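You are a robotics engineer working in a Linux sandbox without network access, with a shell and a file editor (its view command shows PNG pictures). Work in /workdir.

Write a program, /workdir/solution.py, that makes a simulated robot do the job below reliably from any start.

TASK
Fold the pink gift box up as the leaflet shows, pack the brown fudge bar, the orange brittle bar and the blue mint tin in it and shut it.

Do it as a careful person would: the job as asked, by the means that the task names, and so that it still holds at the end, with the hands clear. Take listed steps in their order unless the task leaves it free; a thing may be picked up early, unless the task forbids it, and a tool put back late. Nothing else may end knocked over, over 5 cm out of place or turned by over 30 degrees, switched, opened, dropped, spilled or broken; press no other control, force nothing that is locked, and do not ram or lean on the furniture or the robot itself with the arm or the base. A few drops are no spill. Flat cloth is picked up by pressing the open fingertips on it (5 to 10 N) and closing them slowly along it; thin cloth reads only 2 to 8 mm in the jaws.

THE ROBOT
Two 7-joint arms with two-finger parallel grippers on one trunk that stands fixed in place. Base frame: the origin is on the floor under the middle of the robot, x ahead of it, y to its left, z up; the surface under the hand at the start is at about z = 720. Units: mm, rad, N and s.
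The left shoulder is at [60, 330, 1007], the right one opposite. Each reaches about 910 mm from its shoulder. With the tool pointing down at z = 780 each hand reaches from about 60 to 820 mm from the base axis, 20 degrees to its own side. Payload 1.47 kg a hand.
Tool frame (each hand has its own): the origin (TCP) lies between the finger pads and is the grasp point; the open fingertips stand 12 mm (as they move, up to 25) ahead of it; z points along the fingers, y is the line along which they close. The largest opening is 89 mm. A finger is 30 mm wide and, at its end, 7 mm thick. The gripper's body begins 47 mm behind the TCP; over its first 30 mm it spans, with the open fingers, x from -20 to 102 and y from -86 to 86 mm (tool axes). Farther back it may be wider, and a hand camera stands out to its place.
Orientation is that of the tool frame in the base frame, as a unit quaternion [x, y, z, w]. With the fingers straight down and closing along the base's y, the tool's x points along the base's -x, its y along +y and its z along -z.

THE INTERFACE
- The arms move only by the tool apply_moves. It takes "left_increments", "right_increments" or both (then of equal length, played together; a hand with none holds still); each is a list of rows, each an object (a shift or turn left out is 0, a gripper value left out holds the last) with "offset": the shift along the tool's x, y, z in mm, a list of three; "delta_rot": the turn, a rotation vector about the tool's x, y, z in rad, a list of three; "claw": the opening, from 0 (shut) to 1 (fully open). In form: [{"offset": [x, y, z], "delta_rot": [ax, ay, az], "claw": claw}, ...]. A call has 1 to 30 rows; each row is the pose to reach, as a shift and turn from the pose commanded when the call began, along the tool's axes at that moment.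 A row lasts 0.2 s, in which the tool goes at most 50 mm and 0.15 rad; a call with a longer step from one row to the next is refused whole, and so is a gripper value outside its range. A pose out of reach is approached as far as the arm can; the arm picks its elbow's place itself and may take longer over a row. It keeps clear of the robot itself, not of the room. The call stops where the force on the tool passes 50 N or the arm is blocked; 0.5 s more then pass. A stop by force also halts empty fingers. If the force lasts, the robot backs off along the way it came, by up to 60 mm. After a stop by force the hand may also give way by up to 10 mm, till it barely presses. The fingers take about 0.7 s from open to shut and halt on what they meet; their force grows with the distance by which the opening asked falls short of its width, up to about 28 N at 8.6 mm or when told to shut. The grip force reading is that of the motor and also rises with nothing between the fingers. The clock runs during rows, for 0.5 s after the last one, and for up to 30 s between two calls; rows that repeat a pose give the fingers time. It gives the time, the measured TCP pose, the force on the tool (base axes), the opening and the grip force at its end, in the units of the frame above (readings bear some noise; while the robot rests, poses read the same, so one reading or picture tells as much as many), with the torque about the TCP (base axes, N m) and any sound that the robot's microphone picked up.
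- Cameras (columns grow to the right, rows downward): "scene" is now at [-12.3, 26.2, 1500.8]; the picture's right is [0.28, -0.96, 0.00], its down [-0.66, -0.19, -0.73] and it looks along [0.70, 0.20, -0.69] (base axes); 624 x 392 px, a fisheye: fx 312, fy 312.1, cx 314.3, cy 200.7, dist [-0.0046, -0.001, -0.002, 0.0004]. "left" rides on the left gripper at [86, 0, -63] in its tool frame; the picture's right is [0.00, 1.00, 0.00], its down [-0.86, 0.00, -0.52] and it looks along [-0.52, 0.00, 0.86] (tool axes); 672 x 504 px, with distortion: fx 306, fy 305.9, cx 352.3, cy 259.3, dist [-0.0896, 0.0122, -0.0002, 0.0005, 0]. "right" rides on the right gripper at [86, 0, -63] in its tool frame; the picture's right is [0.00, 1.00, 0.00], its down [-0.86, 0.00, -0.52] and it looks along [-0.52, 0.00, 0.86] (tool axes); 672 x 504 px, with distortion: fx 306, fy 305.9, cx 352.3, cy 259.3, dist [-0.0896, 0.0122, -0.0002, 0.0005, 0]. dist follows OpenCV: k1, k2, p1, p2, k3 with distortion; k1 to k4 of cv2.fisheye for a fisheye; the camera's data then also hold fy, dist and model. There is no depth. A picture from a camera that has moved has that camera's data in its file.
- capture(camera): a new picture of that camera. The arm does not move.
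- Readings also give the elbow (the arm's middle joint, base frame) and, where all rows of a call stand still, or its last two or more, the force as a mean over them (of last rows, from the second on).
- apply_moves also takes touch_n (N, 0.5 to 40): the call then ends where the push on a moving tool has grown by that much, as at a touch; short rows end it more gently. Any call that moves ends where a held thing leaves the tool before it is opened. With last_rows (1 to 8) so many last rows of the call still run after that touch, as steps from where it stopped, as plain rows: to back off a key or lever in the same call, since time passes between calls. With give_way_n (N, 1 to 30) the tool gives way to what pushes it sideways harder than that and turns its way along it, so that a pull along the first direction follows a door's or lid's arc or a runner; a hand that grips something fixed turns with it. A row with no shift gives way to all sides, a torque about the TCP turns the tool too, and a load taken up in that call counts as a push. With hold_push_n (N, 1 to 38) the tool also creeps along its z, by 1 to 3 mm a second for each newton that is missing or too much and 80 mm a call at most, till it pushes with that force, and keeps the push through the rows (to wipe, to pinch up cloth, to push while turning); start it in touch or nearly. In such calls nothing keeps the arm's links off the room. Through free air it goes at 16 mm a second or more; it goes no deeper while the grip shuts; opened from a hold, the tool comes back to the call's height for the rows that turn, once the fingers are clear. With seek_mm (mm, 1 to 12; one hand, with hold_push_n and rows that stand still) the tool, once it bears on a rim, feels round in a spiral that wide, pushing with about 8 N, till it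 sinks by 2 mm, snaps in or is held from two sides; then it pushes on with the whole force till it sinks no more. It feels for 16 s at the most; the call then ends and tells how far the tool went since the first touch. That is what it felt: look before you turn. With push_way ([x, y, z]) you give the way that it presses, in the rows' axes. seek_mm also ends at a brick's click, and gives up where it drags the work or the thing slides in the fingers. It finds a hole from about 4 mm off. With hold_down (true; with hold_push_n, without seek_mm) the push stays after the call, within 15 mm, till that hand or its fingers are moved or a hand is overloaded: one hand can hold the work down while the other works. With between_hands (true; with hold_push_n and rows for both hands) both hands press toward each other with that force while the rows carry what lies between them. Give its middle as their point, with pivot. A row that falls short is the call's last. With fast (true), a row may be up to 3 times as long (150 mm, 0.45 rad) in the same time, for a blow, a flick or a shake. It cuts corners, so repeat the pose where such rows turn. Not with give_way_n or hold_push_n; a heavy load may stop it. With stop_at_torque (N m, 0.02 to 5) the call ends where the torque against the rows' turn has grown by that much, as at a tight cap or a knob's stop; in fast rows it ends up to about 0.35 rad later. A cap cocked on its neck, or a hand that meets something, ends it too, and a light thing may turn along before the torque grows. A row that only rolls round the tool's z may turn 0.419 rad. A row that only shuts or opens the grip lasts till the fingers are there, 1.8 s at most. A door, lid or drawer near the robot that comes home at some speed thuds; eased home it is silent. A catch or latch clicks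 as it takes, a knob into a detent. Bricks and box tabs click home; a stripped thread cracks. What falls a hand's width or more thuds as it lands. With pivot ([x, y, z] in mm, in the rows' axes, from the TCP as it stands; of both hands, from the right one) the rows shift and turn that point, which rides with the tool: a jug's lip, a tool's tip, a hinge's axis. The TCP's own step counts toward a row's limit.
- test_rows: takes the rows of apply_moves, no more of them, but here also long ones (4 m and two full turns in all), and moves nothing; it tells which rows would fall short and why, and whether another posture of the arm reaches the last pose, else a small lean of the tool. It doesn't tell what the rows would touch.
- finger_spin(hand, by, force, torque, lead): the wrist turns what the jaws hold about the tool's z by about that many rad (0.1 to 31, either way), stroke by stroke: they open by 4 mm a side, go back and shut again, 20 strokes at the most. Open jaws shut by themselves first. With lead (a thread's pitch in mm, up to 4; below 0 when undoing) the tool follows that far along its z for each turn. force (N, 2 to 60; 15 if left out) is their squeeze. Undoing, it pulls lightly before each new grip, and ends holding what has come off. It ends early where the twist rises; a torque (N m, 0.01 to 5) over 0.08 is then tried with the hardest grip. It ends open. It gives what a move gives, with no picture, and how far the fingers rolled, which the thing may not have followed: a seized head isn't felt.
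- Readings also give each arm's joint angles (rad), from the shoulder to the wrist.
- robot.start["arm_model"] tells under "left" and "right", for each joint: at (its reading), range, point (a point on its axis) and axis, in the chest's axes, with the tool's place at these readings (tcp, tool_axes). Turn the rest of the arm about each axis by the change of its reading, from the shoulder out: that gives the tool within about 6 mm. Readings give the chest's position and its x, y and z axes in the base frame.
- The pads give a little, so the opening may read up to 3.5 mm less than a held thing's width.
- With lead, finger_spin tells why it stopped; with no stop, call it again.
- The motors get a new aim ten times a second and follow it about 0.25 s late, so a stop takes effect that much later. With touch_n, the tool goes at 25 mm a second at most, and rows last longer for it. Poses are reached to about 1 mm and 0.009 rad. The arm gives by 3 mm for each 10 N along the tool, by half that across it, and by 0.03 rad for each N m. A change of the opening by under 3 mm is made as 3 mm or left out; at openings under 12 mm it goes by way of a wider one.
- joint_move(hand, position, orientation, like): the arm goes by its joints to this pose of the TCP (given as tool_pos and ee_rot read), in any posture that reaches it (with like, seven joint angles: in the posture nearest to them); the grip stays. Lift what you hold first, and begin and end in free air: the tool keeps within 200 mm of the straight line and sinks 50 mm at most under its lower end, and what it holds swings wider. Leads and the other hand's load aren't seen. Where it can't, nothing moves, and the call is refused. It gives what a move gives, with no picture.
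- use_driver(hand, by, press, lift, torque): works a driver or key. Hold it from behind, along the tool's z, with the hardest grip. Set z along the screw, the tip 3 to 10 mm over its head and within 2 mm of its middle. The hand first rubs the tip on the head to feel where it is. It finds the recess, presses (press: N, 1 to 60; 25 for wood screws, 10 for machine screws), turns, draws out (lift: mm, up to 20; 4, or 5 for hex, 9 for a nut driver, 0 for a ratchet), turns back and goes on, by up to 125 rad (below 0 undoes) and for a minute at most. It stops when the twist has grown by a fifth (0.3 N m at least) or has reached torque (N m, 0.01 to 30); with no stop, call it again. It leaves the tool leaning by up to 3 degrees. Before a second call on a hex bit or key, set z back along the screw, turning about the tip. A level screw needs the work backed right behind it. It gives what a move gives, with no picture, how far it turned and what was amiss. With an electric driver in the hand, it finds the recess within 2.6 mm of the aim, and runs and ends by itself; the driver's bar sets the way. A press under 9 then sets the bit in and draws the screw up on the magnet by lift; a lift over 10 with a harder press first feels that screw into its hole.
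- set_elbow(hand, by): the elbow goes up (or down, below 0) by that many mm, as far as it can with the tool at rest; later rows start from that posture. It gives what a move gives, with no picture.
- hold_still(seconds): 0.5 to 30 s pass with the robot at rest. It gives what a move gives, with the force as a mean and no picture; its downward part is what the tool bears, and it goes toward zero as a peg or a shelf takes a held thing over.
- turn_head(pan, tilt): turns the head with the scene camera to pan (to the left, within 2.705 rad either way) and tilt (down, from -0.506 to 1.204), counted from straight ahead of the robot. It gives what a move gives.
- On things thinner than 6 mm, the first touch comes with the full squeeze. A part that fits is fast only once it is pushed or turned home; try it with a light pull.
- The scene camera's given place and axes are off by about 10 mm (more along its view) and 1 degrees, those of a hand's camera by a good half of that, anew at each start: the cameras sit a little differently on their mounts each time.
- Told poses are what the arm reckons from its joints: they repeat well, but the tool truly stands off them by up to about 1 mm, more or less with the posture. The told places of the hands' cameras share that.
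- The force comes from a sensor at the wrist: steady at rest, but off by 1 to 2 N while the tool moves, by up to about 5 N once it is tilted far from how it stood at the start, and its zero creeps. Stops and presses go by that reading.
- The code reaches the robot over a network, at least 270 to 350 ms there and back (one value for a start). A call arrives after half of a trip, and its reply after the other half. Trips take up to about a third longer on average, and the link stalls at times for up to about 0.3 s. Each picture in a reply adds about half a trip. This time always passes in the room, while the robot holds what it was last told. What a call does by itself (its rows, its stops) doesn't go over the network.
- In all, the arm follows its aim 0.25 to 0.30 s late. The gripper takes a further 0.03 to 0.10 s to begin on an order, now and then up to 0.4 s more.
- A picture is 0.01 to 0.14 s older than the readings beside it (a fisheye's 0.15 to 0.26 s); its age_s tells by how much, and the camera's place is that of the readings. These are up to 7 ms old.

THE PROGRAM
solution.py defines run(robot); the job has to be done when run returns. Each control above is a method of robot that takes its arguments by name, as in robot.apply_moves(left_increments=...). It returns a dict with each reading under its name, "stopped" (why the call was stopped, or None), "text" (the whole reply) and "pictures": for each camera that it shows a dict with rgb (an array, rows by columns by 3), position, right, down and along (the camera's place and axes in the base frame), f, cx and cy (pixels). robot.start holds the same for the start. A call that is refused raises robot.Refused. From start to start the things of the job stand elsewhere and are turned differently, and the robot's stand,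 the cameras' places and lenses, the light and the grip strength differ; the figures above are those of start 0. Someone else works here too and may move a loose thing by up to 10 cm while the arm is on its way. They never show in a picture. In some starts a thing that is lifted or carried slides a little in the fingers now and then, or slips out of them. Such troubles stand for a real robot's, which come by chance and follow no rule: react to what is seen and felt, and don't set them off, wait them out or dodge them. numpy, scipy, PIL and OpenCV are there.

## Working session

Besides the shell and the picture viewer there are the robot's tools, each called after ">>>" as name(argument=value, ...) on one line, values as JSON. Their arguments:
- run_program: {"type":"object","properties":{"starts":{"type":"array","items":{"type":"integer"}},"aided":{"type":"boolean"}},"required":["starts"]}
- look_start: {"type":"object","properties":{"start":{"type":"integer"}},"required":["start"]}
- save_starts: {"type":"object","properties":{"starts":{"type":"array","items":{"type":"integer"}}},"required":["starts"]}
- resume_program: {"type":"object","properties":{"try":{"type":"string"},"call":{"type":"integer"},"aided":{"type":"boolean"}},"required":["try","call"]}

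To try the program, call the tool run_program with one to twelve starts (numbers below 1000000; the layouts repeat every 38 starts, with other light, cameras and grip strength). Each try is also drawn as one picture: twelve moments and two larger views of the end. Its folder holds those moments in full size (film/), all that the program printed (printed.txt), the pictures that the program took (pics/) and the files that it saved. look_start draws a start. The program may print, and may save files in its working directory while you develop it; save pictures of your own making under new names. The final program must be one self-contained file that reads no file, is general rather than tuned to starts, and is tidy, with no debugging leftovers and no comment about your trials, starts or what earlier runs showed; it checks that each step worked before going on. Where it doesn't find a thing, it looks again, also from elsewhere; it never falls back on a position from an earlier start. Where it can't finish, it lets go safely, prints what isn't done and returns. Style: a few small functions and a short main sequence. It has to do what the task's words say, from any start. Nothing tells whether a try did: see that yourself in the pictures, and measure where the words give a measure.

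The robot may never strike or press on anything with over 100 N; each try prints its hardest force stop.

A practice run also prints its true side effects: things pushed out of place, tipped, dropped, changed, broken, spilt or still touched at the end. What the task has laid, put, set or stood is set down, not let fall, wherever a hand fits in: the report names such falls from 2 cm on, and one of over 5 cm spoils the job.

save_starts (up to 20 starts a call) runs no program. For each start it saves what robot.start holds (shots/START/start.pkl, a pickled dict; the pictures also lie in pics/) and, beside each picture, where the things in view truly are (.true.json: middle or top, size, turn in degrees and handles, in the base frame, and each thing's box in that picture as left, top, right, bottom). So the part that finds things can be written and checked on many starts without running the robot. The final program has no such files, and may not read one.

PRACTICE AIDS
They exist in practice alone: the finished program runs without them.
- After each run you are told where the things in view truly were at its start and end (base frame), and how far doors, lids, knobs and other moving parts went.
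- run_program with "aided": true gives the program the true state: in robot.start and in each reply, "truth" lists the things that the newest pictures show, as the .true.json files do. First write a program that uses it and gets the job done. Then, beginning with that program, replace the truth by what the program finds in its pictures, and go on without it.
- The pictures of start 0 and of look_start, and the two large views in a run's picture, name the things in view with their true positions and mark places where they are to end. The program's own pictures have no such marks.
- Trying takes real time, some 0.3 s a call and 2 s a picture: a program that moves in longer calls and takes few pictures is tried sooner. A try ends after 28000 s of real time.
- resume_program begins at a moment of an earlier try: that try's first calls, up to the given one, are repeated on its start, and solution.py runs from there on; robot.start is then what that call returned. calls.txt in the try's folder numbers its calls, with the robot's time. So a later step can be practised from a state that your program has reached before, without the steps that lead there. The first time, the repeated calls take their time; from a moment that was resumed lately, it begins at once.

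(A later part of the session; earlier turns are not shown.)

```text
truly, at the start (base frame, mm): pink gift box middle [591.0, -105.0, 721.0], turned 126.0 degrees; brown fudge bar middle [306.0, 111.0, 728.0], turned -142.0 degrees; pink gift box inside top [590.0, -106.0, 723.0], turned 126.0 degrees; orange brittle bar middle [317.0, -62.0, 728.0], turned 44.0 degrees; blue mint tin middle [816.0, -301.0, 728.0], turned -71.0 degrees; pink gift box left lid wing middle [525.0, -267.0, 721.0], turned to 0.0 degrees (shut 90.0, open 0.0); pink gift box lid flap middle [419.0, -232.0, 721.0], turned to 0.0 degrees (shut 90.0, open 0.0); pink gift box right side middle [531.0, -24.0, 721.0], turned to -0.0 degrees (shut 90.0, open 0.0); pink gift box lid middle [473.0, -193.0, 721.0], turned to 0.0 degrees (shut 90.0, open 0.0); pink gift box left back ear middle [591.0, -231.0, 721.0], turned to 0.0 degrees (shut 90.0, open 0.0); pink gift box right front ear middle [594.0, 22.0, 721.0], turned to -0.0 degrees (shut 90.0, open 0.0); pink gift box right back ear middle [471.0, -69.0, 721.0], turned to 0.0 degrees (shut 90.0, open 0.0); pink gift box back wall middle [530.0, -151.0, 721.0], turned to 0.0 degrees (shut 90.0, open 0.0); pink gift box right lid wing middle [417.0, -121.0, 721.0], turned to 0.0 degrees (shut 90.0, open 0.0); pink gift box left side middle [651.0, -187.0, 721.0], turned to -0.0 degrees (shut 90.0, open 0.0); pink gift box front wall middle [653.0, -60.0, 721.0], turned to -0.0 degrees (shut 90.0, open 0.0)
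truly, at the end (base frame, mm): pink gift box inside top [546.0, -25.0, 723.0], turned 177.0 degrees; pink gift box back wall middle [544.0, -81.0, 741.0], turned to 86.8 degrees (shut 90.0, open 0.0); pink gift box right lid wing middle [470.0, -25.0, 746.0], turned to 92.9 degrees (shut 90.0, open 0.0); pink gift box right side middle [465.0, -20.0, 741.0], turned to 90.9 degrees (shut 90.0, open 0.0); pink gift box lid middle [546.0, -30.0, 760.0], turned to 93.7 degrees (shut 90.0, open 0.0); pink gift box wall top middle [549.0, 30.0, 761.0], turned to 80.8 degrees (shut 90.0, open 0.0); pink gift box front wall middle [549.0, 34.0, 741.0], turned to 89.3 degrees (shut 90.0, open 0.0); pink gift box inner wall middle [549.0, 26.0, 742.0], turned to 98.0 degrees (shut 90.0, open 0.0); pink gift box lid flap middle [548.0, 22.0, 744.0], turned to 85.6 degrees (shut 90.0, open 0.0)
truly, parts that move: pink gift box left lid wing turns from 90 (shut) to 0 (open) degrees: 0 at the start, 0 to 169.2 on the way, 99.7 at the end; pink gift box lid flap turns from 90 (shut) to 0 (open) degrees: 0 at the start, 0 to 112.7 on the way, 85.6 at the end; pink gift box right side turns from 90 (shut) to 0 (open) degrees: -0 at the start, -0 to 158.8 on the way, 90.9 at the end; pink gift box lid turns from 90 (shut) to 0 (open) degrees: 0 at the start, 0 to 93.7 on the way, 93.7 at the end; pink gift box left back ear turns from 90 (shut) to 0 (open) degrees: 0 at the start, -77.3 to 153.6 on the way, 89.3 at the end; pink gift box right front ear turns from 90 (shut) to 0 (open) degrees: -0 at the start, -73.4 to 155.5 on the way, 89.5 at the end; pink gift box right back ear turns from 90 (shut) to 0 (open) degrees: 0 at the start, -73.3 to 153.9 on the way, 89.3 at the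 end; pink gift box back wall turns from 90 (shut) to 0 (open) degrees: 0 at the start, -0.3 to 91.1 on the way, 86.8 at the end
The box is folded, packed and shut.
1165 END front=89 top=81 inner=98 back=87 lid=94 flap=86 ns=91 nw=93 nfe=90 nbe=89 fs=91 fw=100 ffe=90 fbe=89 [-50   2   3]4 [49  5  3]1 [-1  3  3]-87

start 43: the program ran to its end; ended at 1168 s after 541 calls; force stops 0; side effects: none; picture: runs/053_start43/film.png
truly, at the start (base frame, mm): pink gift box middle [646.0, -85.0, 721.0], turned 131.0 degrees; brown fudge bar middle [362.0, 25.0, 728.0], turned 74.0 degrees; pink gift box inside top [644.0, -86.0, 723.0], turned 131.0 degrees; orange brittle bar middle [355.0, -175.0, 728.0], turned 106.0 degrees; blue mint tin middle [734.0, -267.0, 728.0], turned -145.0 degrees; pink gift box lid flap middle [485.0, -226.0, 721.0], turned to 0.0 degrees (shut 90.0, open 0.0); pink gift box lid middle [535.0, -182.0, 721.0], turned to 0.0 degrees (shut 90.0, open 0.0); pink gift box right lid wing middle [473.0, -116.0, 721.0], turned to 0.0 degrees (shut 90.0, open 0.0); pink gift box left lid wing middle [594.0, -252.0, 721.0], turned to 0.0 degrees (shut 90.0, open 0.0); pink gift box right side middle [579.0, -9.0, 721.0], turned to -0.0 degrees (shut 90.0, open 0.0); pink gift box right back ear middle [522.0, -59.0, 721.0], turned to 0.0 degrees (shut 90.0, open 0.0); pink gift box right front ear middle [637.0, 42.0, 721.0], turned to -0.0 degrees (shut 90.0, open 0.0); pink gift box back wall middle [588.0, -135.0, 721.0], turned to 0.0 degrees (shut 90.0, open 0.0); pink gift box left back ear middle [656.0, -210.0, 721.0], turned to 0.0 degrees (shut 90.0, open 0.0); pink gift box front wall middle [703.0, -34.0, 721.0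], turned to -0.0 degrees (shut 90.0, open 0.0); pink gift box wall top middle [720.0, -19.0, 721.0], turned to -0.0 degrees (shut 90.0, open 0.0)
truly, at the end (base frame, mm): pink gift box inside top [547.0, -25.0, 723.0], turned 175.0 degrees; pink gift box back wall middle [543.0, -81.0, 741.0], turned to 86.9 degrees (shut 90.0, open 0.0); pink gift box right lid wing middle [471.0, -22.0, 745.0], turned to 93.7 degrees (shut 90.0, open 0.0); pink gift box lid middle [547.0, -30.0, 759.0], turned to 94.4 degrees (shut 90.0, open 0.0); pink gift box wall top middle [552.0, 30.0, 761.0], turned to 80.7 degrees (shut 90.0, open 0.0); pink gift box right side middle [466.0, -17.0, 741.0], turned to 90.9 degrees (shut 90.0, open 0.0); pink gift box front wall middle [552.0, 33.0, 741.0], turned to 89.3 degrees (shut 90.0, open 0.0); pink gift box inner wall middle [551.0, 26.0, 742.0], turned to 98.1 degrees (shut 90.0, open 0.0); pink gift box lid flap middle [551.0, 22.0, 743.0], turned to 85.0 degrees (shut 90.0, open 0.0)
truly, parts that move: pink gift box lid flap turns from 90 (shut) to 0 (open) degrees: 0 at the start, 0 to 113.8 on the way, 85 at the end; pink gift box lid turns from 90 (shut) to 0 (open) degrees: 0 at the start, 0 to 94.4 on the way, 94.4 at the end; pink gift box right lid wing turns from 90 (shut) to 0 (open) degrees: 0 at the start, 0 to 158.6 on the way, 93.7 at the end; pink gift box left lid wing turns from 90 (shut) to 0 (open) degrees: 0 at the start, 0 to 166.9 on the way, 98.7 at the end; pink gift box right side turns from 90 (shut) to 0 (open) degrees: -0 at the start, -0 to 159.2 on the way, 90.9 at the end; pink gift box right back ear turns from 90 (shut) to 0 (open) degrees: 0 at the start, -74.4 to 156.7 on the way, 89.3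 at the end; pink gift box right front ear turns from 90 (shut) to 0 (open) degrees: -0 at the start, -74.5 to 156.4 on the way, 89.5 at the end; pink gift box back wall turns from 90 (shut) to 0 (open) degrees: 0 at the start, -0.3 to 91.1 on the way, 86.9 at the end
The box is folded, packed and shut.
1167 END front=89 top=81 inner=98 back=87 lid=94 flap=85 ns=91 nw=94 nfe=90 nbe=89 fs=91 fw=99 ffe=90 fbe=89 [-50   4   3]1 [49  5  3]0 [-1  2  3]-85

start 46: the program ran to its end; ended at 1075 s after 509 calls; force stops 0; side effects: none; picture: runs/053_start46/film.png
truly, at the start (base frame, mm): pink gift box middle [586.0, -113.0, 721.0], turned 176.0 degrees; brown fudge bar middle [752.0, -69.0, 728.0], turned -85.0 degrees; pink gift box inside top [586.0, -114.0, 723.0], turned 176.0 degrees; orange brittle bar middle [379.0, -127.0, 728.0], turned -49.0 degrees; blue mint tin middle [739.0, -198.0, 728.0], turned 13.0 degrees; pink gift box right front ear middle [490.0, -29.0, 721.0], turned to -0.0 degrees (shut 90.0, open 0.0); pink gift box inner wall middle [593.0, 9.0, 721.0], turned to 0.0 degrees (shut 90.0, open 0.0); pink gift box wall top middle [592.0, -14.0, 721.0], turned to -0.0 degrees (shut 90.0, open 0.0); pink gift box front wall middle [590.0, -37.0, 721.0], turned to -0.0 degrees (shut 90.0, open 0.0); pink gift box right side middle [485.0, -107.0, 721.0], turned to -0.0 degrees (shut 90.0, open 0.0); pink gift box right back ear middle [480.0, -182.0, 721.0], turned to 0.0 degrees (shut 90.0, open 0.0); pink gift box right lid wing middle [486.0, -257.0, 721.0], turned to 0.0 degrees (shut 90.0, open 0.0); pink gift box left front ear middle [691.0, -42.0, 721.0], turned to -0.0 degrees (shut 90.0, open 0.0); pink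 gift box back wall middle [581.0, -189.0, 721.0], turned to 0.0 degrees (shut 90.0, open 0.0); pink gift box left side middle [687.0, -119.0, 721.0], turned to -0.0 degrees (shut 90.0, open 0.0); pink gift box lid middle [577.0, -260.0, 721.0], turned to 0.0 degrees (shut 90.0, open 0.0)
truly, at the end (base frame, mm): pink gift box inside top [533.0, -30.0, 723.0], turned 180.0 degrees; pink gift box back wall middle [533.0, -86.0, 741.0], turned to 86.8 degrees (shut 90.0, open 0.0); pink gift box right lid wing middle [457.0, -32.0, 747.0], turned to 95.3 degrees (shut 90.0, open 0.0); pink gift box lid middle [533.0, -35.0, 760.0], turned to 93.2 degrees (shut 90.0, open 0.0); pink gift box right side middle [452.0, -28.0, 741.0], turned to 90.7 degrees (shut 90.0, open 0.0); pink gift box wall top middle [533.0, 26.0, 761.0], turned to 80.8 degrees (shut 90.0, open 0.0); pink gift box front wall middle [533.0, 29.0, 741.0], turned to 89.3 degrees (shut 90.0, open 0.0); pink gift box inner wall middle [533.0, 22.0, 742.0], turned to 98.0 degrees (shut 90.0, open 0.0); pink gift box lid flap middle [533.0, 17.0, 745.0], turned to 86.1 degrees (shut 90.0, open 0.0)
truly, parts that move: pink gift box right front ear turns from 90 (shut) to 0 (open) degrees: -0 at the start, -72.9 to 153.8 on the way, 89.5 at the end; pink gift box inner wall turns from 90 (shut) to 0 (open) degrees: 0 at the start, 0 to 108.6 on the way, 98 at the end; pink gift box wall top turns from 90 (shut) to 0 (open) degrees: -0 at the start, -0 to 98.6 on the way, 80.8 at the end; pink gift box front wall turns from 90 (shut) to 0 (open) degrees: -0 at the start, -0 to 90.8 on the way, 89.3 at the end; pink gift box right side turns from 90 (shut) to 0 (open) degrees: -0 at the start, -0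 to 158.7 on the way, 90.7 at the end; pink gift box right back ear turns from 90 (shut) to 0 (open) degrees: 0 at the start, -72.9 to 152.7 on the way, 89.3 at the end; pink gift box right lid wing turns from 90 (shut) to 0 (open) degrees: 0 at the start, 0 to 160.7 on the way, 95.3 at the end; pink gift box left front ear turns from 90 (shut) to 0 (open) degrees: -0 at the start, -77.2 to 152 on the way, 89.5 at the end
The box is folded, packed and shut.
1074 END front=89 top=81 inner=98 back=87 lid=93 flap=86 ns=91 nw=95 nfe=90 nbe=89 fs=91 fw=99 ffe=90 fbe=89 [-50   5   3]-2 [49  3  3]0 [-1  3  3]-90

start 50: the program ran to its end; ended at 1527 s after 694 calls; force stops 0; side effects: none; picture: runs/053_start50/film.png
truly, at the start (base frame, mm): pink gift box middle [521.0, -462.0, 721.0], turned 98.0 degrees; brown fudge bar middle [380.0, -94.0, 728.0], turned 92.0 degrees; pink gift box inside top [520.0, -463.0, 723.0], turned 98.0 degrees; orange brittle bar middle [552.0, -232.0, 728.0], turned -12.0 degrees; blue mint tin middle [753.0, -226.0, 728.0], turned -95.0 degrees; pink gift box lid flap middle [310.0, -491.0, 721.0], turned to 0.0 degrees (shut 90.0, open 0.0); pink gift box right lid wing middle [361.0, -392.0, 721.0], turned to 0.0 degrees (shut 90.0, open 0.0); pink gift box lid middle [376.0, -482.0, 721.0], turned to 0.0 degrees (shut 90.0, open 0.0); pink gift box right back ear middle [433.0, -373.0, 721.0], turned to 0.0 degrees (shut 90.0, open 0.0); pink gift box back wall middle [446.0, -473.0, 721.0], turned to 0.0 degrees (shut 90.0, open 0.0); pink gift box left lid wing middle [386.0, -573.0, 721.0], turned to 0.0 degrees (shut 90.0, open 0.0); pink gift box left back ear middle [460.0, -572.0, 721.0],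 turned to 0.0 degrees (shut 90.0, open 0.0); pink gift box right side middle [508.0, -362.0, 721.0], turned to -0.0 degrees (shut 90.0, open 0.0); pink gift box left side middle [535.0, -563.0, 721.0], turned to -0.0 degrees (shut 90.0, open 0.0); pink gift box right front ear middle [584.0, -352.0, 721.0], turned to -0.0 degrees (shut 90.0, open 0.0); pink gift box front wall middle [597.0, -452.0, 721.0], turned to -0.0 degrees (shut 90.0, open 0.0)
truly, at the end (base frame, mm): pink gift box inside top [543.0, -29.0, 723.0], turned 176.0 degrees; pink gift box back wall middle [539.0, -85.0, 741.0], turned to 86.8 degrees (shut 90.0, open 0.0); pink gift box right lid wing middle [466.0, -27.0, 746.0], turned to 93.6 degrees (shut 90.0, open 0.0); pink gift box lid middle [542.0, -35.0, 760.0], turned to 93.8 degrees (shut 90.0, open 0.0); pink gift box right side middle [462.0, -22.0, 741.0], turned to 90.8 degrees (shut 90.0, open 0.0); pink gift box wall top middle [547.0, 26.0, 761.0], turned to 80.8 degrees (shut 90.0, open 0.0); pink gift box front wall middle [547.0, 29.0, 741.0], turned to 89.3 degrees (shut 90.0, open 0.0); pink gift box inner wall middle [546.0, 22.0, 742.0], turned to 98.1 degrees (shut 90.0, open 0.0); pink gift box lid flap middle [546.0, 17.0, 744.0], turned to 85.5 degrees (shut 90.0, open 0.0)
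truly, parts that move: pink gift box lid flap turns from 90 (shut) to 0 (open) degrees: 0 at the start, 0 to 114.7 on the way, 85.5 at the end; pink gift box right lid wing turns from 90 (shut) to 0 (open) degrees: 0 at the start, 0 to 158.4 on the way, 93.6 at the end; pink gift box lid turns from 90 (shut) to 0 (open) degrees: 0 at the start, 0 to 93.8 on the way, 93.8 at the end; pink gift box right back ear turns from 90 (shut) to 0 (open) degrees: 0 at the start, -72.7 to 155 on the way, 89.3 at the end; pink gift box back wall turns from 90 (shut) to 0 (open) degrees: 0 at the start, -0.3 to 91.2 on the way, 86.8 at the end; pink gift box left lid wing turns from 90 (shut) to 0 (open) degrees: 0 at the start, 0 to 169.1 on the way, 99.8 at the end; pink gift box left back ear turns from 90 (shut) to 0 (open) degrees: 0 at the start, -77 to 153 on the way, 89.3 at the end; pink gift box right side turns from 90 (shut) to 0 (open) degrees: -0 at the start, -0 to 158.6 on the way, 90.8 at the end
The rake Sweet(name='fudge bar', middle=array([340.,  99., 720.]), yaw=90, score=np.float64(0.8360717296600342))
Trying again to pack the fudge bar: the fingers have no room beside the fudge bar
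The box is folded, packed and shut.
1525 END front=89 top=81 inner=98 back=87 lid=94 flap=86 ns=91 nw=94 nfe=90 nbe=89 fs=91 fw=100 ffe=90 fbe=89 [-48   3   3]0 [50  1  3]-3 [2 0 3]-86

start 59: the program ran to its end; ended at 1082 s after 499 calls; force stops 1, the hardest at 136 N; side effects: none; picture: runs/053_start59/film.png
truly, at the start (base frame, mm): pink gift box middle [594.0, -158.0, 722.0], turned -115.0 degrees; brown fudge bar middle [262.0, 70.0, 728.0], turned 83.0 degrees; pink gift box inside top [596.0, -159.0, 724.0], turned -115.0 degrees; orange brittle bar middle [290.0, -163.0, 728.0], turned 80.0 degrees; blue mint tin middle [630.0, -381.0, 728.0], turned 168.0 degrees; pink gift box right front ear middle [481.0, -217.0, 722.0], turned to 0.1 degrees (shut 90.0, open 0.0); pink gift box left front ear middle [567.0, -34.0, 722.0], turned to -0.0 degrees (shut 90.0, open 0.0); pink gift box right side middle [551.0, -250.0, 722.0], turned to 0.0 degrees (shut 90.0, open 0.0); pink gift box left side middle [637.0, -67.0, 723.0], turned to -0.0 degrees (shut 90.0, open 0.0); pink gift box inner wall middle [484.0, -106.0, 722.0], turned to 0.0 degrees (shut 90.0, open 0.0); pink gift box right back ear middle [619.0, -282.0, 722.0], turned to -0.0 degrees (shut 90.0, open 0.0); pink gift box wall top middle [504.0, -116.0, 722.0], turned to 0.0 degrees (shut 90.0, open 0.0); pink gift box front wall middle [525.0, -126.0, 722.0], turned to -0.0 degrees (shut 90.0, open 0.0); pink gift box left back ear middle [705.0, -100.0, 723.0], turned to -0.0 degrees (shut 90.0, open 0.0); pink gift box right lid wing middle [690.0, -305.0, 722.0], turned to -0.0 degrees (shut 90.0, open 0.0); pink gift box back wall middle [663.0,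 -191.0, 722.0], turned to 0.1 degrees (shut 90.0, open 0.0)
truly, at the end (base frame, mm): pink gift box middle [538.0, -97.0, 721.0], turned -140.0 degrees; pink gift box inside top [539.0, -98.0, 723.0], turned -140.0 degrees; pink gift box right lid wing middle [483.0, -149.0, 745.0], turned to 93.9 degrees (shut 90.0, open 0.0); pink gift box right side middle [476.0, -149.0, 741.0], turned to 90.7 degrees (shut 90.0, open 0.0); pink gift box lid middle [543.0, -103.0, 759.0], turned to 94.8 degrees (shut 90.0, open 0.0); pink gift box wall top middle [504.0, -56.0, 761.0], turned to 81.2 degrees (shut 90.0, open 0.0); pink gift box back wall middle [575.0, -142.0, 741.0], turned to 86.9 degrees (shut 90.0, open 0.0); pink gift box inner wall middle [507.0, -59.0, 742.0], turned to 97.6 degrees (shut 90.0, open 0.0); pink gift box front wall middle [502.0, -53.0, 741.0], turned to 89.3 degrees (shut 90.0, open 0.0); pink gift box left side middle [601.0, -45.0, 741.0], turned to 90.8 degrees (shut 90.0, open 0.0)
truly, parts that move: pink gift box right front ear turns from 90 (shut) to 0 (open) degrees: 0.1 at the start, -73.3 to 153.7 on the way, 89.5 at the end; pink gift box left front ear turns from 90 (shut) to 0 (open) degrees: -0 at the start, -77 to 153.7 on the way, 89.5 at the end; pink gift box right side turns from 90 (shut) to 0 (open) degrees: 0 at the start, 0 to 158.8 on the way, 90.7 at the end; pink gift box left side turns from 90 (shut) to 0 (open) degrees: -0 at the start, -0 to 160 on the way, 90.8 at the end; pink gift box inner wall turns from 90 (shut) to 0 (open) degrees: 0 at the start, 0 to 108.5 on the way, 97.6 at the end; pink gift box right back ear turns from 90 (shut) to 0 (open) degrees: -0 at the start, -73.3 to 155.7 on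 the way, 89.3 at the end; pink gift box wall top turns from 90 (shut) to 0 (open) degrees: 0 at the start, 0 to 98.6 on the way, 81.2 at the end; pink gift box front wall turns from 90 (shut) to 0 (open) degrees: -0 at the start, -0 to 90.8 on the way, 89.3 at the end
Stopped: the box was not found. Not done: shut the box.
1080 END front=89 top=81 inner=98 back=87 lid=95 flap=84 ns=91 nw=94 nfe=90 nbe=89 fs=91 fw=97 ffe=90 fbe=89 [-50   1   3]0 [53  9  3]-2 [  4 -10   3]50

start 71: the program ran to its end; ended at 1840 s after 829 calls; force stops 0; side effects: none; picture: runs/053_start71/film.png
truly, at the start (base frame, mm): pink gift box middle [532.0, -515.0, 721.0], turned -37.0 degrees; brown fudge bar middle [334.0, -277.0, 728.0], turned 3.0 degrees; pink gift box inside top [533.0, -514.0, 723.0], turned -37.0 degrees; orange brittle bar middle [324.0, -433.0, 728.0], turned 172.0 degrees; blue mint tin middle [734.0, -469.0, 728.0], turned 101.0 degrees; pink gift box left front ear middle [405.0, -517.0, 721.0], turned to -0.0 degrees (shut 90.0, open 0.0); pink gift box left side middle [451.0, -455.0, 721.0], turned to -0.0 degrees (shut 90.0, open 0.0); pink gift box inner wall middle [459.0, -613.0, 721.0], turned to 0.0 degrees (shut 90.0, open 0.0); pink gift box wall top middle [473.0, -595.0, 721.0], turned to -0.0 degrees (shut 90.0, open 0.0); pink gift box front wall middle [487.0, -576.0, 721.0], turned to -0.0 degrees (shut 90.0, open 0.0); pink gift box left back ear middle [497.0, -394.0, 721.0], turned to 0.0 degrees (shut 90.0, open 0.0); pink gift box right front ear middle [567.0, -638.0, 721.0], turned to -0.0 degrees (shut 90.0, open 0.0); pink gift box back wall middle [578.0, -454.0, 721.0], turned to 0.0 degrees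 (shut 90.0, open 0.0); pink gift box right side middle [613.0, -576.0, 721.0], turned to -0.0 degrees (shut 90.0, open 0.0); pink gift box left lid wing middle [549.0, -341.0, 721.0], turned to 0.0 degrees (shut 90.0, open 0.0); pink gift box lid middle [621.0, -397.0, 721.0], turned to 0.0 degrees (shut 90.0, open 0.0)
truly, at the end (base frame, mm): pink gift box inside top [516.0, -109.0, 723.0], turned 173.0 degrees; pink gift box back wall middle [509.0, -164.0, 741.0], turned to 86.9 degrees (shut 90.0, open 0.0); pink gift box lid middle [515.0, -114.0, 759.0], turned to 94.3 degrees (shut 90.0, open 0.0); pink gift box right lid wing middle [440.0, -103.0, 745.0], turned to 94.7 degrees (shut 90.0, open 0.0); pink gift box right side middle [435.0, -98.0, 741.0], turned to 90.8 degrees (shut 90.0, open 0.0); pink gift box wall top middle [522.0, -54.0, 761.0], turned to 80.8 degrees (shut 90.0, open 0.0); pink gift box lid flap middle [521.0, -62.0, 743.0], turned to 85.1 degrees (shut 90.0, open 0.0); pink gift box inner wall middle [522.0, -58.0, 742.0], turned to 98.0 degrees (shut 90.0, open 0.0); pink gift box left side middle [597.0, -116.0, 741.0], turned to 90.9 degrees (shut 90.0, open 0.0); pink gift box front wall middle [522.0, -51.0, 741.0], turned to 89.3 degrees (shut 90.0, open 0.0)
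truly, parts that move: pink gift box left front ear turns from 90 (shut) to 0 (open) degrees: -0 at the start, -76.3 to 153.7 on the way, 89.5 at the end; pink gift box left side turns from 90 (shut) to 0 (open) degrees: -0 at the start, -0 to 159.7 on the way, 90.9 at the end; pink gift box inner wall turns from 90 (shut) to 0 (open) degrees: 0 at the start, 0 to 108.7 on the way, 98 at the end; pink gift box wall top turns from 90 (shut) to 0 (open) degrees: -0 at the start, -0 to 98.7 on the way, 80.8 at the end; pink gift box front wall turns from 90 (shut) to 0 (open) degrees: -0 at the start, -0 to 90.8 on the way, 89.3 at the end; pink gift box left back ear turns from 90 (shut) to 0 (open) degrees: 0 at the start, -76.3 to 152.8 on the way, 89.3 at the end; pink gift box right front ear turns from 90 (shut) to 0 (open) degrees: -0 at the start, -75.3 to 153.4 on the way, 89.5 at the end; pink gift box back wall turns from 90 (shut) to 0 (open) degrees: 0 at the start, -0.3 to 91 on the way, 86.9 at the end
The box is folded, packed and shut.
1838 END front=89 top=81 inner=98 back=87 lid=94 flap=85 ns=91 nw=95 nfe=90 nbe=89 fs=91 fw=98 ffe=90 fbe=89 [-50   3   3]1 [48  4  3]-1 [1 4 3]-83

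start 56: the program ran to its end; ended at 1127 s after 533 calls; force stops 0; side effects: none; picture: runs/053_start56/film.png
truly, at the start (base frame, mm): pink gift box middle [589.0, -183.0, 721.0], turned -63.0 degrees; brown fudge bar middle [343.0, -92.0, 728.0], turned -174.0 degrees; pink gift box inside top [590.0, -182.0, 723.0], turned -63.0 degrees; orange brittle bar middle [349.0, -293.0, 728.0], turned 157.0 degrees; blue mint tin middle [812.0, -408.0, 728.0], turned 35.0 degrees; pink gift box right front ear middle [566.0, -308.0, 721.0], turned to -0.0 degrees (shut 90.0, open 0.0); pink gift box left side middle [543.0, -93.0, 721.0], turned to -0.0 degrees (shut 90.0, open 0.0); pink gift box left back ear middle [610.0, -59.0, 721.0], turned to 0.0 degrees (shut 90.0, open 0.0); pink gift box inner wall middle [480.0, -239.0, 721.0], turned to 0.0 degrees (shut 90.0, open 0.0); pink gift box wall top middle [500.0, -228.0, 721.0], turned to -0.0 degrees (shut 90.0, open 0.0); pink gift box left front ear middle [474.0, -129.0, 721.0], turned to -0.0 degrees (shut 90.0, open 0.0); pink gift box left lid wing middle [680.0, -34.0, 721.0], turned to 0.0 degrees (shut 90.0, open 0.0); pink gift box front wall middle [521.0, -218.0, 721.0], turned to -0.0 degrees (shut 90.0, open 0.0); pink gift box right side middle [635.0, -273.0, 721.0], turned to -0.0 degrees (shut 90.0, open 0.0); pink gift box back wall middle [657.0, -149.0, 721.0], turned to 0.0 degrees (shut 90.0, open 0.0); pink gift box lid middle [720.0, -116.0, 721.0], turned to 0.0 degrees (shut 90.0, open 0.0)
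truly, at the end (base frame, mm): pink gift box inside top [550.0, -19.0, 723.0], turned 179.0 degrees; pink gift box back wall middle [550.0, -75.0, 741.0], turned to 86.8 degrees (shut 90.0, open 0.0); pink gift box right lid wing middle [475.0, -21.0, 746.0], turned to 94.6 degrees (shut 90.0, open 0.0); pink gift box wall top middle [551.0, 36.0, 761.0], turned to 80.8 degrees (shut 90.0, open 0.0); pink gift box right side middle [469.0, -16.0, 741.0], turned to 90.9 degrees (shut 90.0, open 0.0); pink gift box lid middle [550.0, -24.0, 760.0], turned to 93.6 degrees (shut 90.0, open 0.0); pink gift box front wall middle [551.0, 40.0, 741.0], turned to 89.3 degrees (shut 90.0, open 0.0); pink gift box inner wall middle [551.0, 33.0, 742.0], turned to 98.0 degrees (shut 90.0, open 0.0); pink gift box lid flap middle [551.0, 28.0, 745.0], turned to 85.7 degrees (shut 90.0, open 0.0)
truly, parts that move: pink gift box right front ear turns from 90 (shut) to 0 (open) degrees: -0 at the start, -72.7 to 153.4 on the way, 89.5 at the end; pink gift box left side turns from 90 (shut) to 0 (open) degrees: -0 at the start, -0 to 160 on the way, 90.9 at the end; pink gift box left back ear turns from 90 (shut) to 0 (open) degrees: 0 at the start, -77 to 153.2 on the way, 89.3 at the end; pink gift box inner wall turns from 90 (shut) to 0 (open) degrees: 0 at the start, 0 to 108.7 on the way, 98 at the end; pink gift box wall top turns from 90 (shut) to 0 (open) degrees: -0 at the start, -0 to 98.6 on the way, 80.8 at the end; pink gift box left front ear turns from 90 (shut) to 0 (open) degrees: -0 at the start, -77 to 153.9 on the way, 89.5 at the end; pink gift box left lid wing turns from 90 (shut) to 0 (open) degrees: 0 at the start, 0 to 169.1 on the way, 99.8 at the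 end; pink gift box front wall turns from 90 (shut) to 0 (open) degrees: -0 at the start, -0 to 90.8 on the way, 89.3 at the end
The box is folded, packed and shut.
1126 END front=89 top=81 inner=98 back=87 lid=94 flap=86 ns=91 nw=95 nfe=90 nbe=89 fs=91 fw=100 ffe=90 fbe=89 [-50   3   3]2 [48  3  3]0 [0 3 3]-89

start 67: the program ran to its end; ended at 1269 s after 608 calls; force stops 0; side effects: none; picture: runs/053_start67/film.png
truly, at the start (base frame, mm): pink gift box middle [552.0, -246.0, 721.0], turned -50.0 degrees; brown fudge bar middle [440.0, 80.0, 728.0], turned 11.0 degrees; pink gift box inside top [553.0, -245.0, 723.0], turned -50.0 degrees; orange brittle bar middle [351.0, -233.0, 728.0], turned 47.0 degrees; blue mint tin middle [766.0, -290.0, 728.0], turned 174.0 degrees; pink gift box left lid wing middle [609.0, -80.0, 721.0], turned to 0.0 degrees (shut 90.0, open 0.0); pink gift box left back ear middle [546.0, -120.0, 721.0], turned to 0.0 degrees (shut 90.0, open 0.0); pink gift box inner wall middle [458.0, -324.0, 721.0], turned to 0.0 degrees (shut 90.0, open 0.0); pink gift box right front ear middle [557.0, -373.0, 721.0], turned to -0.0 degrees (shut 90.0, open 0.0); pink gift box left side middle [487.0, -168.0, 721.0], turned to -0.0 degrees (shut 90.0, open 0.0); pink gift box wall top middle [476.0, -309.0, 721.0], turned to -0.0 degrees (shut 90.0, open 0.0); pink gift box lid middle [665.0, -152.0, 721.0], turned to 0.0 degrees (shut 90.0, open 0.0); pink gift box lid flap middle [717.0, -109.0, 721.0], turned to 0.0 degrees (shut 90.0, open 0.0); pink gift box front wall middle [493.0, -295.0, 721.0], turned to -0.0 degrees (shut 90.0, open 0.0); pink gift box back wall middle [611.0, -197.0, 721.0],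 turned to 0.0 degrees (shut 90.0, open 0.0); pink gift box right side middle [617.0, -324.0, 721.0], turned to -0.0 degrees (shut 90.0, open 0.0)
truly, at the end (base frame, mm): pink gift box inside top [519.0, -63.0, 723.0], turned 4.0 degrees; pink gift box wall top middle [523.0, -118.0, 761.0], turned to 80.8 degrees (shut 90.0, open 0.0); pink gift box front wall middle [523.0, -121.0, 741.0], turned to 89.3 degrees (shut 90.0, open 0.0); pink gift box inner wall middle [522.0, -114.0, 742.0], turned to 98.1 degrees (shut 90.0, open 0.0); pink gift box lid flap middle [522.0, -109.0, 743.0], turned to 85.0 degrees (shut 90.0, open 0.0); pink gift box left side middle [438.0, -69.0, 741.0], turned to 90.8 degrees (shut 90.0, open 0.0); pink gift box left lid wing middle [443.0, -64.0, 745.0], turned to 94.6 degrees (shut 90.0, open 0.0); pink gift box lid middle [519.0, -57.0, 759.0], turned to 94.4 degrees (shut 90.0, open 0.0); pink gift box back wall middle [516.0, -7.0, 741.0], turned to 86.9 degrees (shut 90.0, open 0.0); pink gift box right side middle [600.0, -59.0, 741.0], turned to 90.9 degrees (shut 90.0, open 0.0)
truly, parts that move: pink gift box left lid wing turns from 90 (shut) to 0 (open) degrees: 0 at the start, 0 to 159.9 on the way, 94.6 at the end; pink gift box left back ear turns from 90 (shut) to 0 (open) degrees: 0 at the start, -75.6 to 155.4 on the way, 89.3 at the end; pink gift box inner wall turns from 90 (shut) to 0 (open) degrees: 0 at the start, 0 to 108.3 on the way, 98.1 at the end; pink gift box right front ear turns from 90 (shut) to 0 (open) degrees: -0 at the start, -77.2 to 155.1 on the way, 89.5 at the end; pink gift box left side turns from 90 (shut) to 0 (open) degrees: -0 at the start, -0 to 159.5 on the way, 90.8 at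 the end; pink gift box wall top turns from 90 (shut) to 0 (open) degrees: -0 at the start, -0 to 98.6 on the way, 80.8 at the end; pink gift box lid turns from 90 (shut) to 0 (open) degrees: 0 at the start, 0 to 94.4 on the way, 94.4 at the end; pink gift box lid flap turns from 90 (shut) to 0 (open) degrees: 0 at the start, 0 to 116 on the way, 85 at the end
Trying again to lay the blank ready: the fudge bar was not gripped
The box is folded, packed and shut.
1267 END front=89 top=81 inner=98 back=87 lid=94 flap=85 ns=91 nw=95 nfe=90 nbe=89 fs=91 fw=99 ffe=90 fbe=89 [-49   4   3]-3 [49  3  3]2 [0 4 3]86

start 63: the program ran to its end; ended at 1242 s after 567 calls; force stops 0; side effects: none; picture: runs/053_start63/film.png
truly, at the start (base frame, mm): pink gift box middle [506.0, -73.0, 721.0], turned 39.0 degrees; brown fudge bar middle [315.0, -75.0, 728.0], turned -168.0 degrees; pink gift box inside top [505.0, -71.0, 723.0], turned 39.0 degrees; orange brittle bar middle [456.0, -262.0, 728.0], turned -98.0 degrees; blue mint tin middle [830.0, -200.0, 728.0], turned -49.0 degrees; pink gift box right lid wing middle [482.0, 101.0, 721.0], turned to 0.0 degrees (shut 90.0, open 0.0); pink gift box lid middle [413.0, 42.0, 721.0], turned to 0.0 degrees (shut 90.0, open 0.0); pink gift box lid flap middle [371.0, 93.0, 721.0], turned to 0.0 degrees (shut 90.0, open 0.0); pink gift box right back ear middle [537.0, 50.0, 721.0], turned to 0.0 degrees (shut 90.0, open 0.0); pink gift box back wall middle [458.0, -13.0, 721.0], turned to 0.0 degrees (shut 90.0, open 0.0); pink gift box left lid wing middle [341.0, -14.0, 721.0], turned to 0.0 degrees (shut 90.0, open 0.0); pink gift box right side middle [584.0, -9.0, 721.0], turned to -0.0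 degrees (shut 90.0, open 0.0); pink gift box left back ear middle [380.0, -78.0, 721.0], turned to 0.0 degrees (shut 90.0, open 0.0); pink gift box left front ear middle [476.0, -196.0, 721.0], turned to -0.0 degrees (shut 90.0, open 0.0); pink gift box left side middle [427.0, -136.0, 721.0], turned to -0.0 degrees (shut 90.0, open 0.0); pink gift box right front ear middle [633.0, -69.0, 721.0], turned to -0.0 degrees (shut 90.0, open 0.0)
truly, at the end (base frame, mm): pink gift box inside top [546.0, 13.0, 723.0], turned 1.0 degrees; pink gift box back wall middle [545.0, 69.0, 741.0], turned to 86.8 degrees (shut 90.0, open 0.0); pink gift box wall top middle [547.0, -42.0, 761.0], turned to 80.8 degrees (shut 90.0, open 0.0); pink gift box left lid wing middle [470.0, 15.0, 746.0], turned to 95.3 degrees (shut 90.0, open 0.0); pink gift box left side middle [465.0, 10.0, 741.0], turned to 90.9 degrees (shut 90.0, open 0.0); pink gift box front wall middle [547.0, -45.0, 741.0], turned to 89.3 degrees (shut 90.0, open 0.0); pink gift box lid middle [546.0, 19.0, 760.0], turned to 93.7 degrees (shut 90.0, open 0.0); pink gift box inner wall middle [547.0, -38.0, 742.0], turned to 98.0 degrees (shut 90.0, open 0.0); pink gift box lid flap middle [547.0, -34.0, 744.0], turned to 85.6 degrees (shut 90.0, open 0.0)
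truly, parts that move: pink gift box right lid wing turns from 90 (shut) to 0 (open) degrees: 0 at the start, 0 to 168.5 on the way, 99.6 at the end; pink gift box lid turns from 90 (shut) to 0 (open) degrees: 0 at the start, 0 to 93.7 on the way, 93.7 at the end; pink gift box lid flap turns from 90 (shut) to 0 (open) degrees: 0 at the start, 0 to 114.8 on the way, 85.6 at the end; pink gift box right back ear turns from 90 (shut) to 0 (open) degrees: 0 at the start, -77.1 to 152.7 on the way, 89.3 at the end; pink gift box back wall turns from 90 (shut) to 0 (open) degrees: 0 at the start, -0.3 to 91.1 on the way, 86.8 at the end; pink gift box left lid wing turns from 90 (shut) to 0 (open) degrees: 0 at the start, 0 to 160.7 on the way, 95.3 at the end; pink gift box right side turns from 90 (shut) to 0 (open) degrees: -0 at the start, -0 to 160 on the way, 90.9 at the end; pink gift box left back ear turns from 90 (shut) to 0 (open) degrees: 0 at the start, -72.9 to 154 on the way, 89.3 at the end
The box is folded, packed and shut.
1240 END front=89 top=81 inner=98 back=87 lid=94 flap=86 ns=91 nw=95 nfe=90 nbe=89 fs=91 fw=100 ffe=90 fbe=89 [-49   4   3]0 [50  4  3]0 [0 3 3]89
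```

```bash
cd /workdir && cp -r dev dev_053 && ls && ls runs/053_start59 && cat runs/053_start59/printed.txt | tail -30 && tail -40 runs/053_start59/log.txt
```

```text
__pycache__
dev
dev_042
dev_048
dev_051
dev_052
dev_053
pics
runs
shots
show.py
solution.py
start0
calls.txt
film
film.png
log.txt
looks.pkl
pics
printed.txt
solution.py
trace.txt
Stopped: the box was not found. Not done: shut the box.
1080 END front=89 top=81 inner=98 back=87 lid=95 flap=84 ns=91 nw=94 nfe=90 nbe=89 fs=91 fw=97 ffe=90 fbe=89 [-50   1   3]0 [53  9  3]-2 [  4 -10   3]50
 109 spin right to [511.  -27.4] 180
 136 blank [504. -28.] -179.0 err [-2.5 -0.1] 0.2
 136 sweets f0.82[1. 3.] b0.84[1. 2.] m0.85[1. 1.]
 136 drag right to [529.1 -20. ] 181
 162 blank [525. -21.] -179.0 err [-1.9 -0.9] 0.5
 162 sweets f0.81[1. 3.] b0.83[1. 2.] m0.85[1. 1.]
 198 survey [525. -21.] -179.0 err [-0.3 -0.5] 0.8
     mounts [-0.5  2.   9.6 -0.3  0.5 -0.9] [ 1.8  0.9 -1.7 -0.  -0.2  0.1] [ 0.   5.3 -7.6 -0.3 -0.1  0. ]
 272 fold_sides [524. -22.] -180.0 err [-1.  -0.4] 0.8 seen fs=95 ffe=-44 fbe=-44 | true fs=95 ffe=-44 fbe=-44
 347 fold_sides [526. -23.] -179.0 err [-0.9 -0.8] 0.4 seen ns=94 nfe=-41 nbe=-42 | true ns=94 nfe=-41 nbe=-41 fs=95 ffe=-44 fbe=-44
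 406 fold_ears [527. -23.] -179.0 err [-0.5 -0.6] 0.3 seen nbe=89 fbe=88 | true ns=88 nfe=-41 nbe=87 fs=89 ffe=-44 fbe=85
 462 fold_ears [527. -23.] -179.0 err [-0.6 -0.6] 0.3 seen nfe=82 ffe=82 | true ns=86 nfe=81 nbe=87 fs=87 ffe=81 fbe=85
 554 fold_front [527. -22.] -179.0 err [-1.   0.1] 0.2 seen front=86 top=77 inner=95 | true front=89 top=80 inner=99 ns=91 nfe=90 nbe=87 fs=91 ffe=90 fbe=85
 576   holding/relieve/push l [ 32.  135.8   2.3] F[ 4.5 -0.1 32.2] w0.0/23  ['heard: click, click']
 620 fold_lid_edges [529. -24.] -179.0 err [-0.7 -0.5] 0.2 seen fw=99 | true front=89 top=81 inner=98 ns=91 nfe=90 nbe=87 fs=91 fw=99 ffe=90 fbe=85
 691 fold_lid_edges [531. -27.] -179.0 err [-1.4 -0.5] 0.3 seen nw=95 | true front=89 top=81 inner=98 ns=91 nw=95 nfe=90 nbe=87 fs=91 fw=99 ffe=90 fbe=85
 744 fold_lid_edges [534. -28.] -179.0 err [-1.2 -0.3] 0.3 seen flap=56 | true front=89 top=81 inner=98 flap=55 ns=91 nw=95 nfe=90 nbe=87 fs=91 fw=99 ffe=90 fbe=85
 802 raise_lid [535. -28.] -179.0 err [-1.3  0.2] 0.2 seen back=34 lid=23 | true front=89 top=81 inner=98 back=31 lid=26 flap=55 ns=91 nw=95 nfe=90 nbe=87 fs=91 fw=99 ffe=90 fbe=85
 812 look_inside [535. -28.] -179.0 err [-0.6  0.4] 0.2
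 812 inside
 819 sweets f0.83[-2.  2.]
 830 see fudge bar 0.78 left [262.  70. 720.] err [2. 1. 0.] 1.0
 847 inhand fudge bar [-0.2 -0.9 -4.1]
 861 look_inside [535. -28.] -179.0 err [-0.6  0.5] 0.3
 861 inside f0.72[-40.   5.]1 t[-39.   5.   3.]
 867 sweets b0.83[1. 1.]
 878 see brittle bar 0.83 right [ 290. -163.  720.] err [0. 1. 0.] 1.0
 892 inhand brittle bar [-0.9 -0.5 -2.9]
 913 look_inside [535. -28.] -179.0 err [-0.7  0.4] 0.2
 913 inside f0.72[-37.   5.]-1 t[-39.   5.   3.] b0.78[38.  6.]-1 t[38.  6.  3.]
 931 look_inside [535. -28.] -179.0 err [-0.7  0.3] 0.2
 931 inside f0.74[-48.   6.]-1 t[-50.   6.   3.] b0.77[48.  7.]-1 t[48.  7.  3.]
 937 sweets m0.87[3. 3.]
 945 see mint tin 0.86 right [ 630. -381.  720.] err [0. 1. 0.] 0.0
 964 inhand mint tin [-0.9  0.2 -2.6]
 984 look_inside [535. -28.] -179.0 err [-0.6  0.6] 0.3
 984 inside f0.78[-48.   6.]-1 t[-50.   6.   3.] b0.82[48.  7.]-1 t[48.  7.  3.] m0.90[0. 4.]88 t[-1.  4.  3.]
1037   run/shut_box/close_lid r [-0.3 32.  40.4] F[-0.  -0.2  0.3] w0.0/21 stopped in row 2 (right hand): the force on the tool passed its limit at 136 N (the readings are from after the stop); the commanded pose is now the measured one 
Stopped: the box was not found. Not done: shut the box.
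1080 END front=89 top=81 inner=98 back=87 lid=95 flap=84 ns=91 nw=94 nfe=90 nbe=89 fs=91 fw=97 ffe=90 fbe=89 [-50   1   3]0 [53  9  3]-2 [  4 -10   3]50
```

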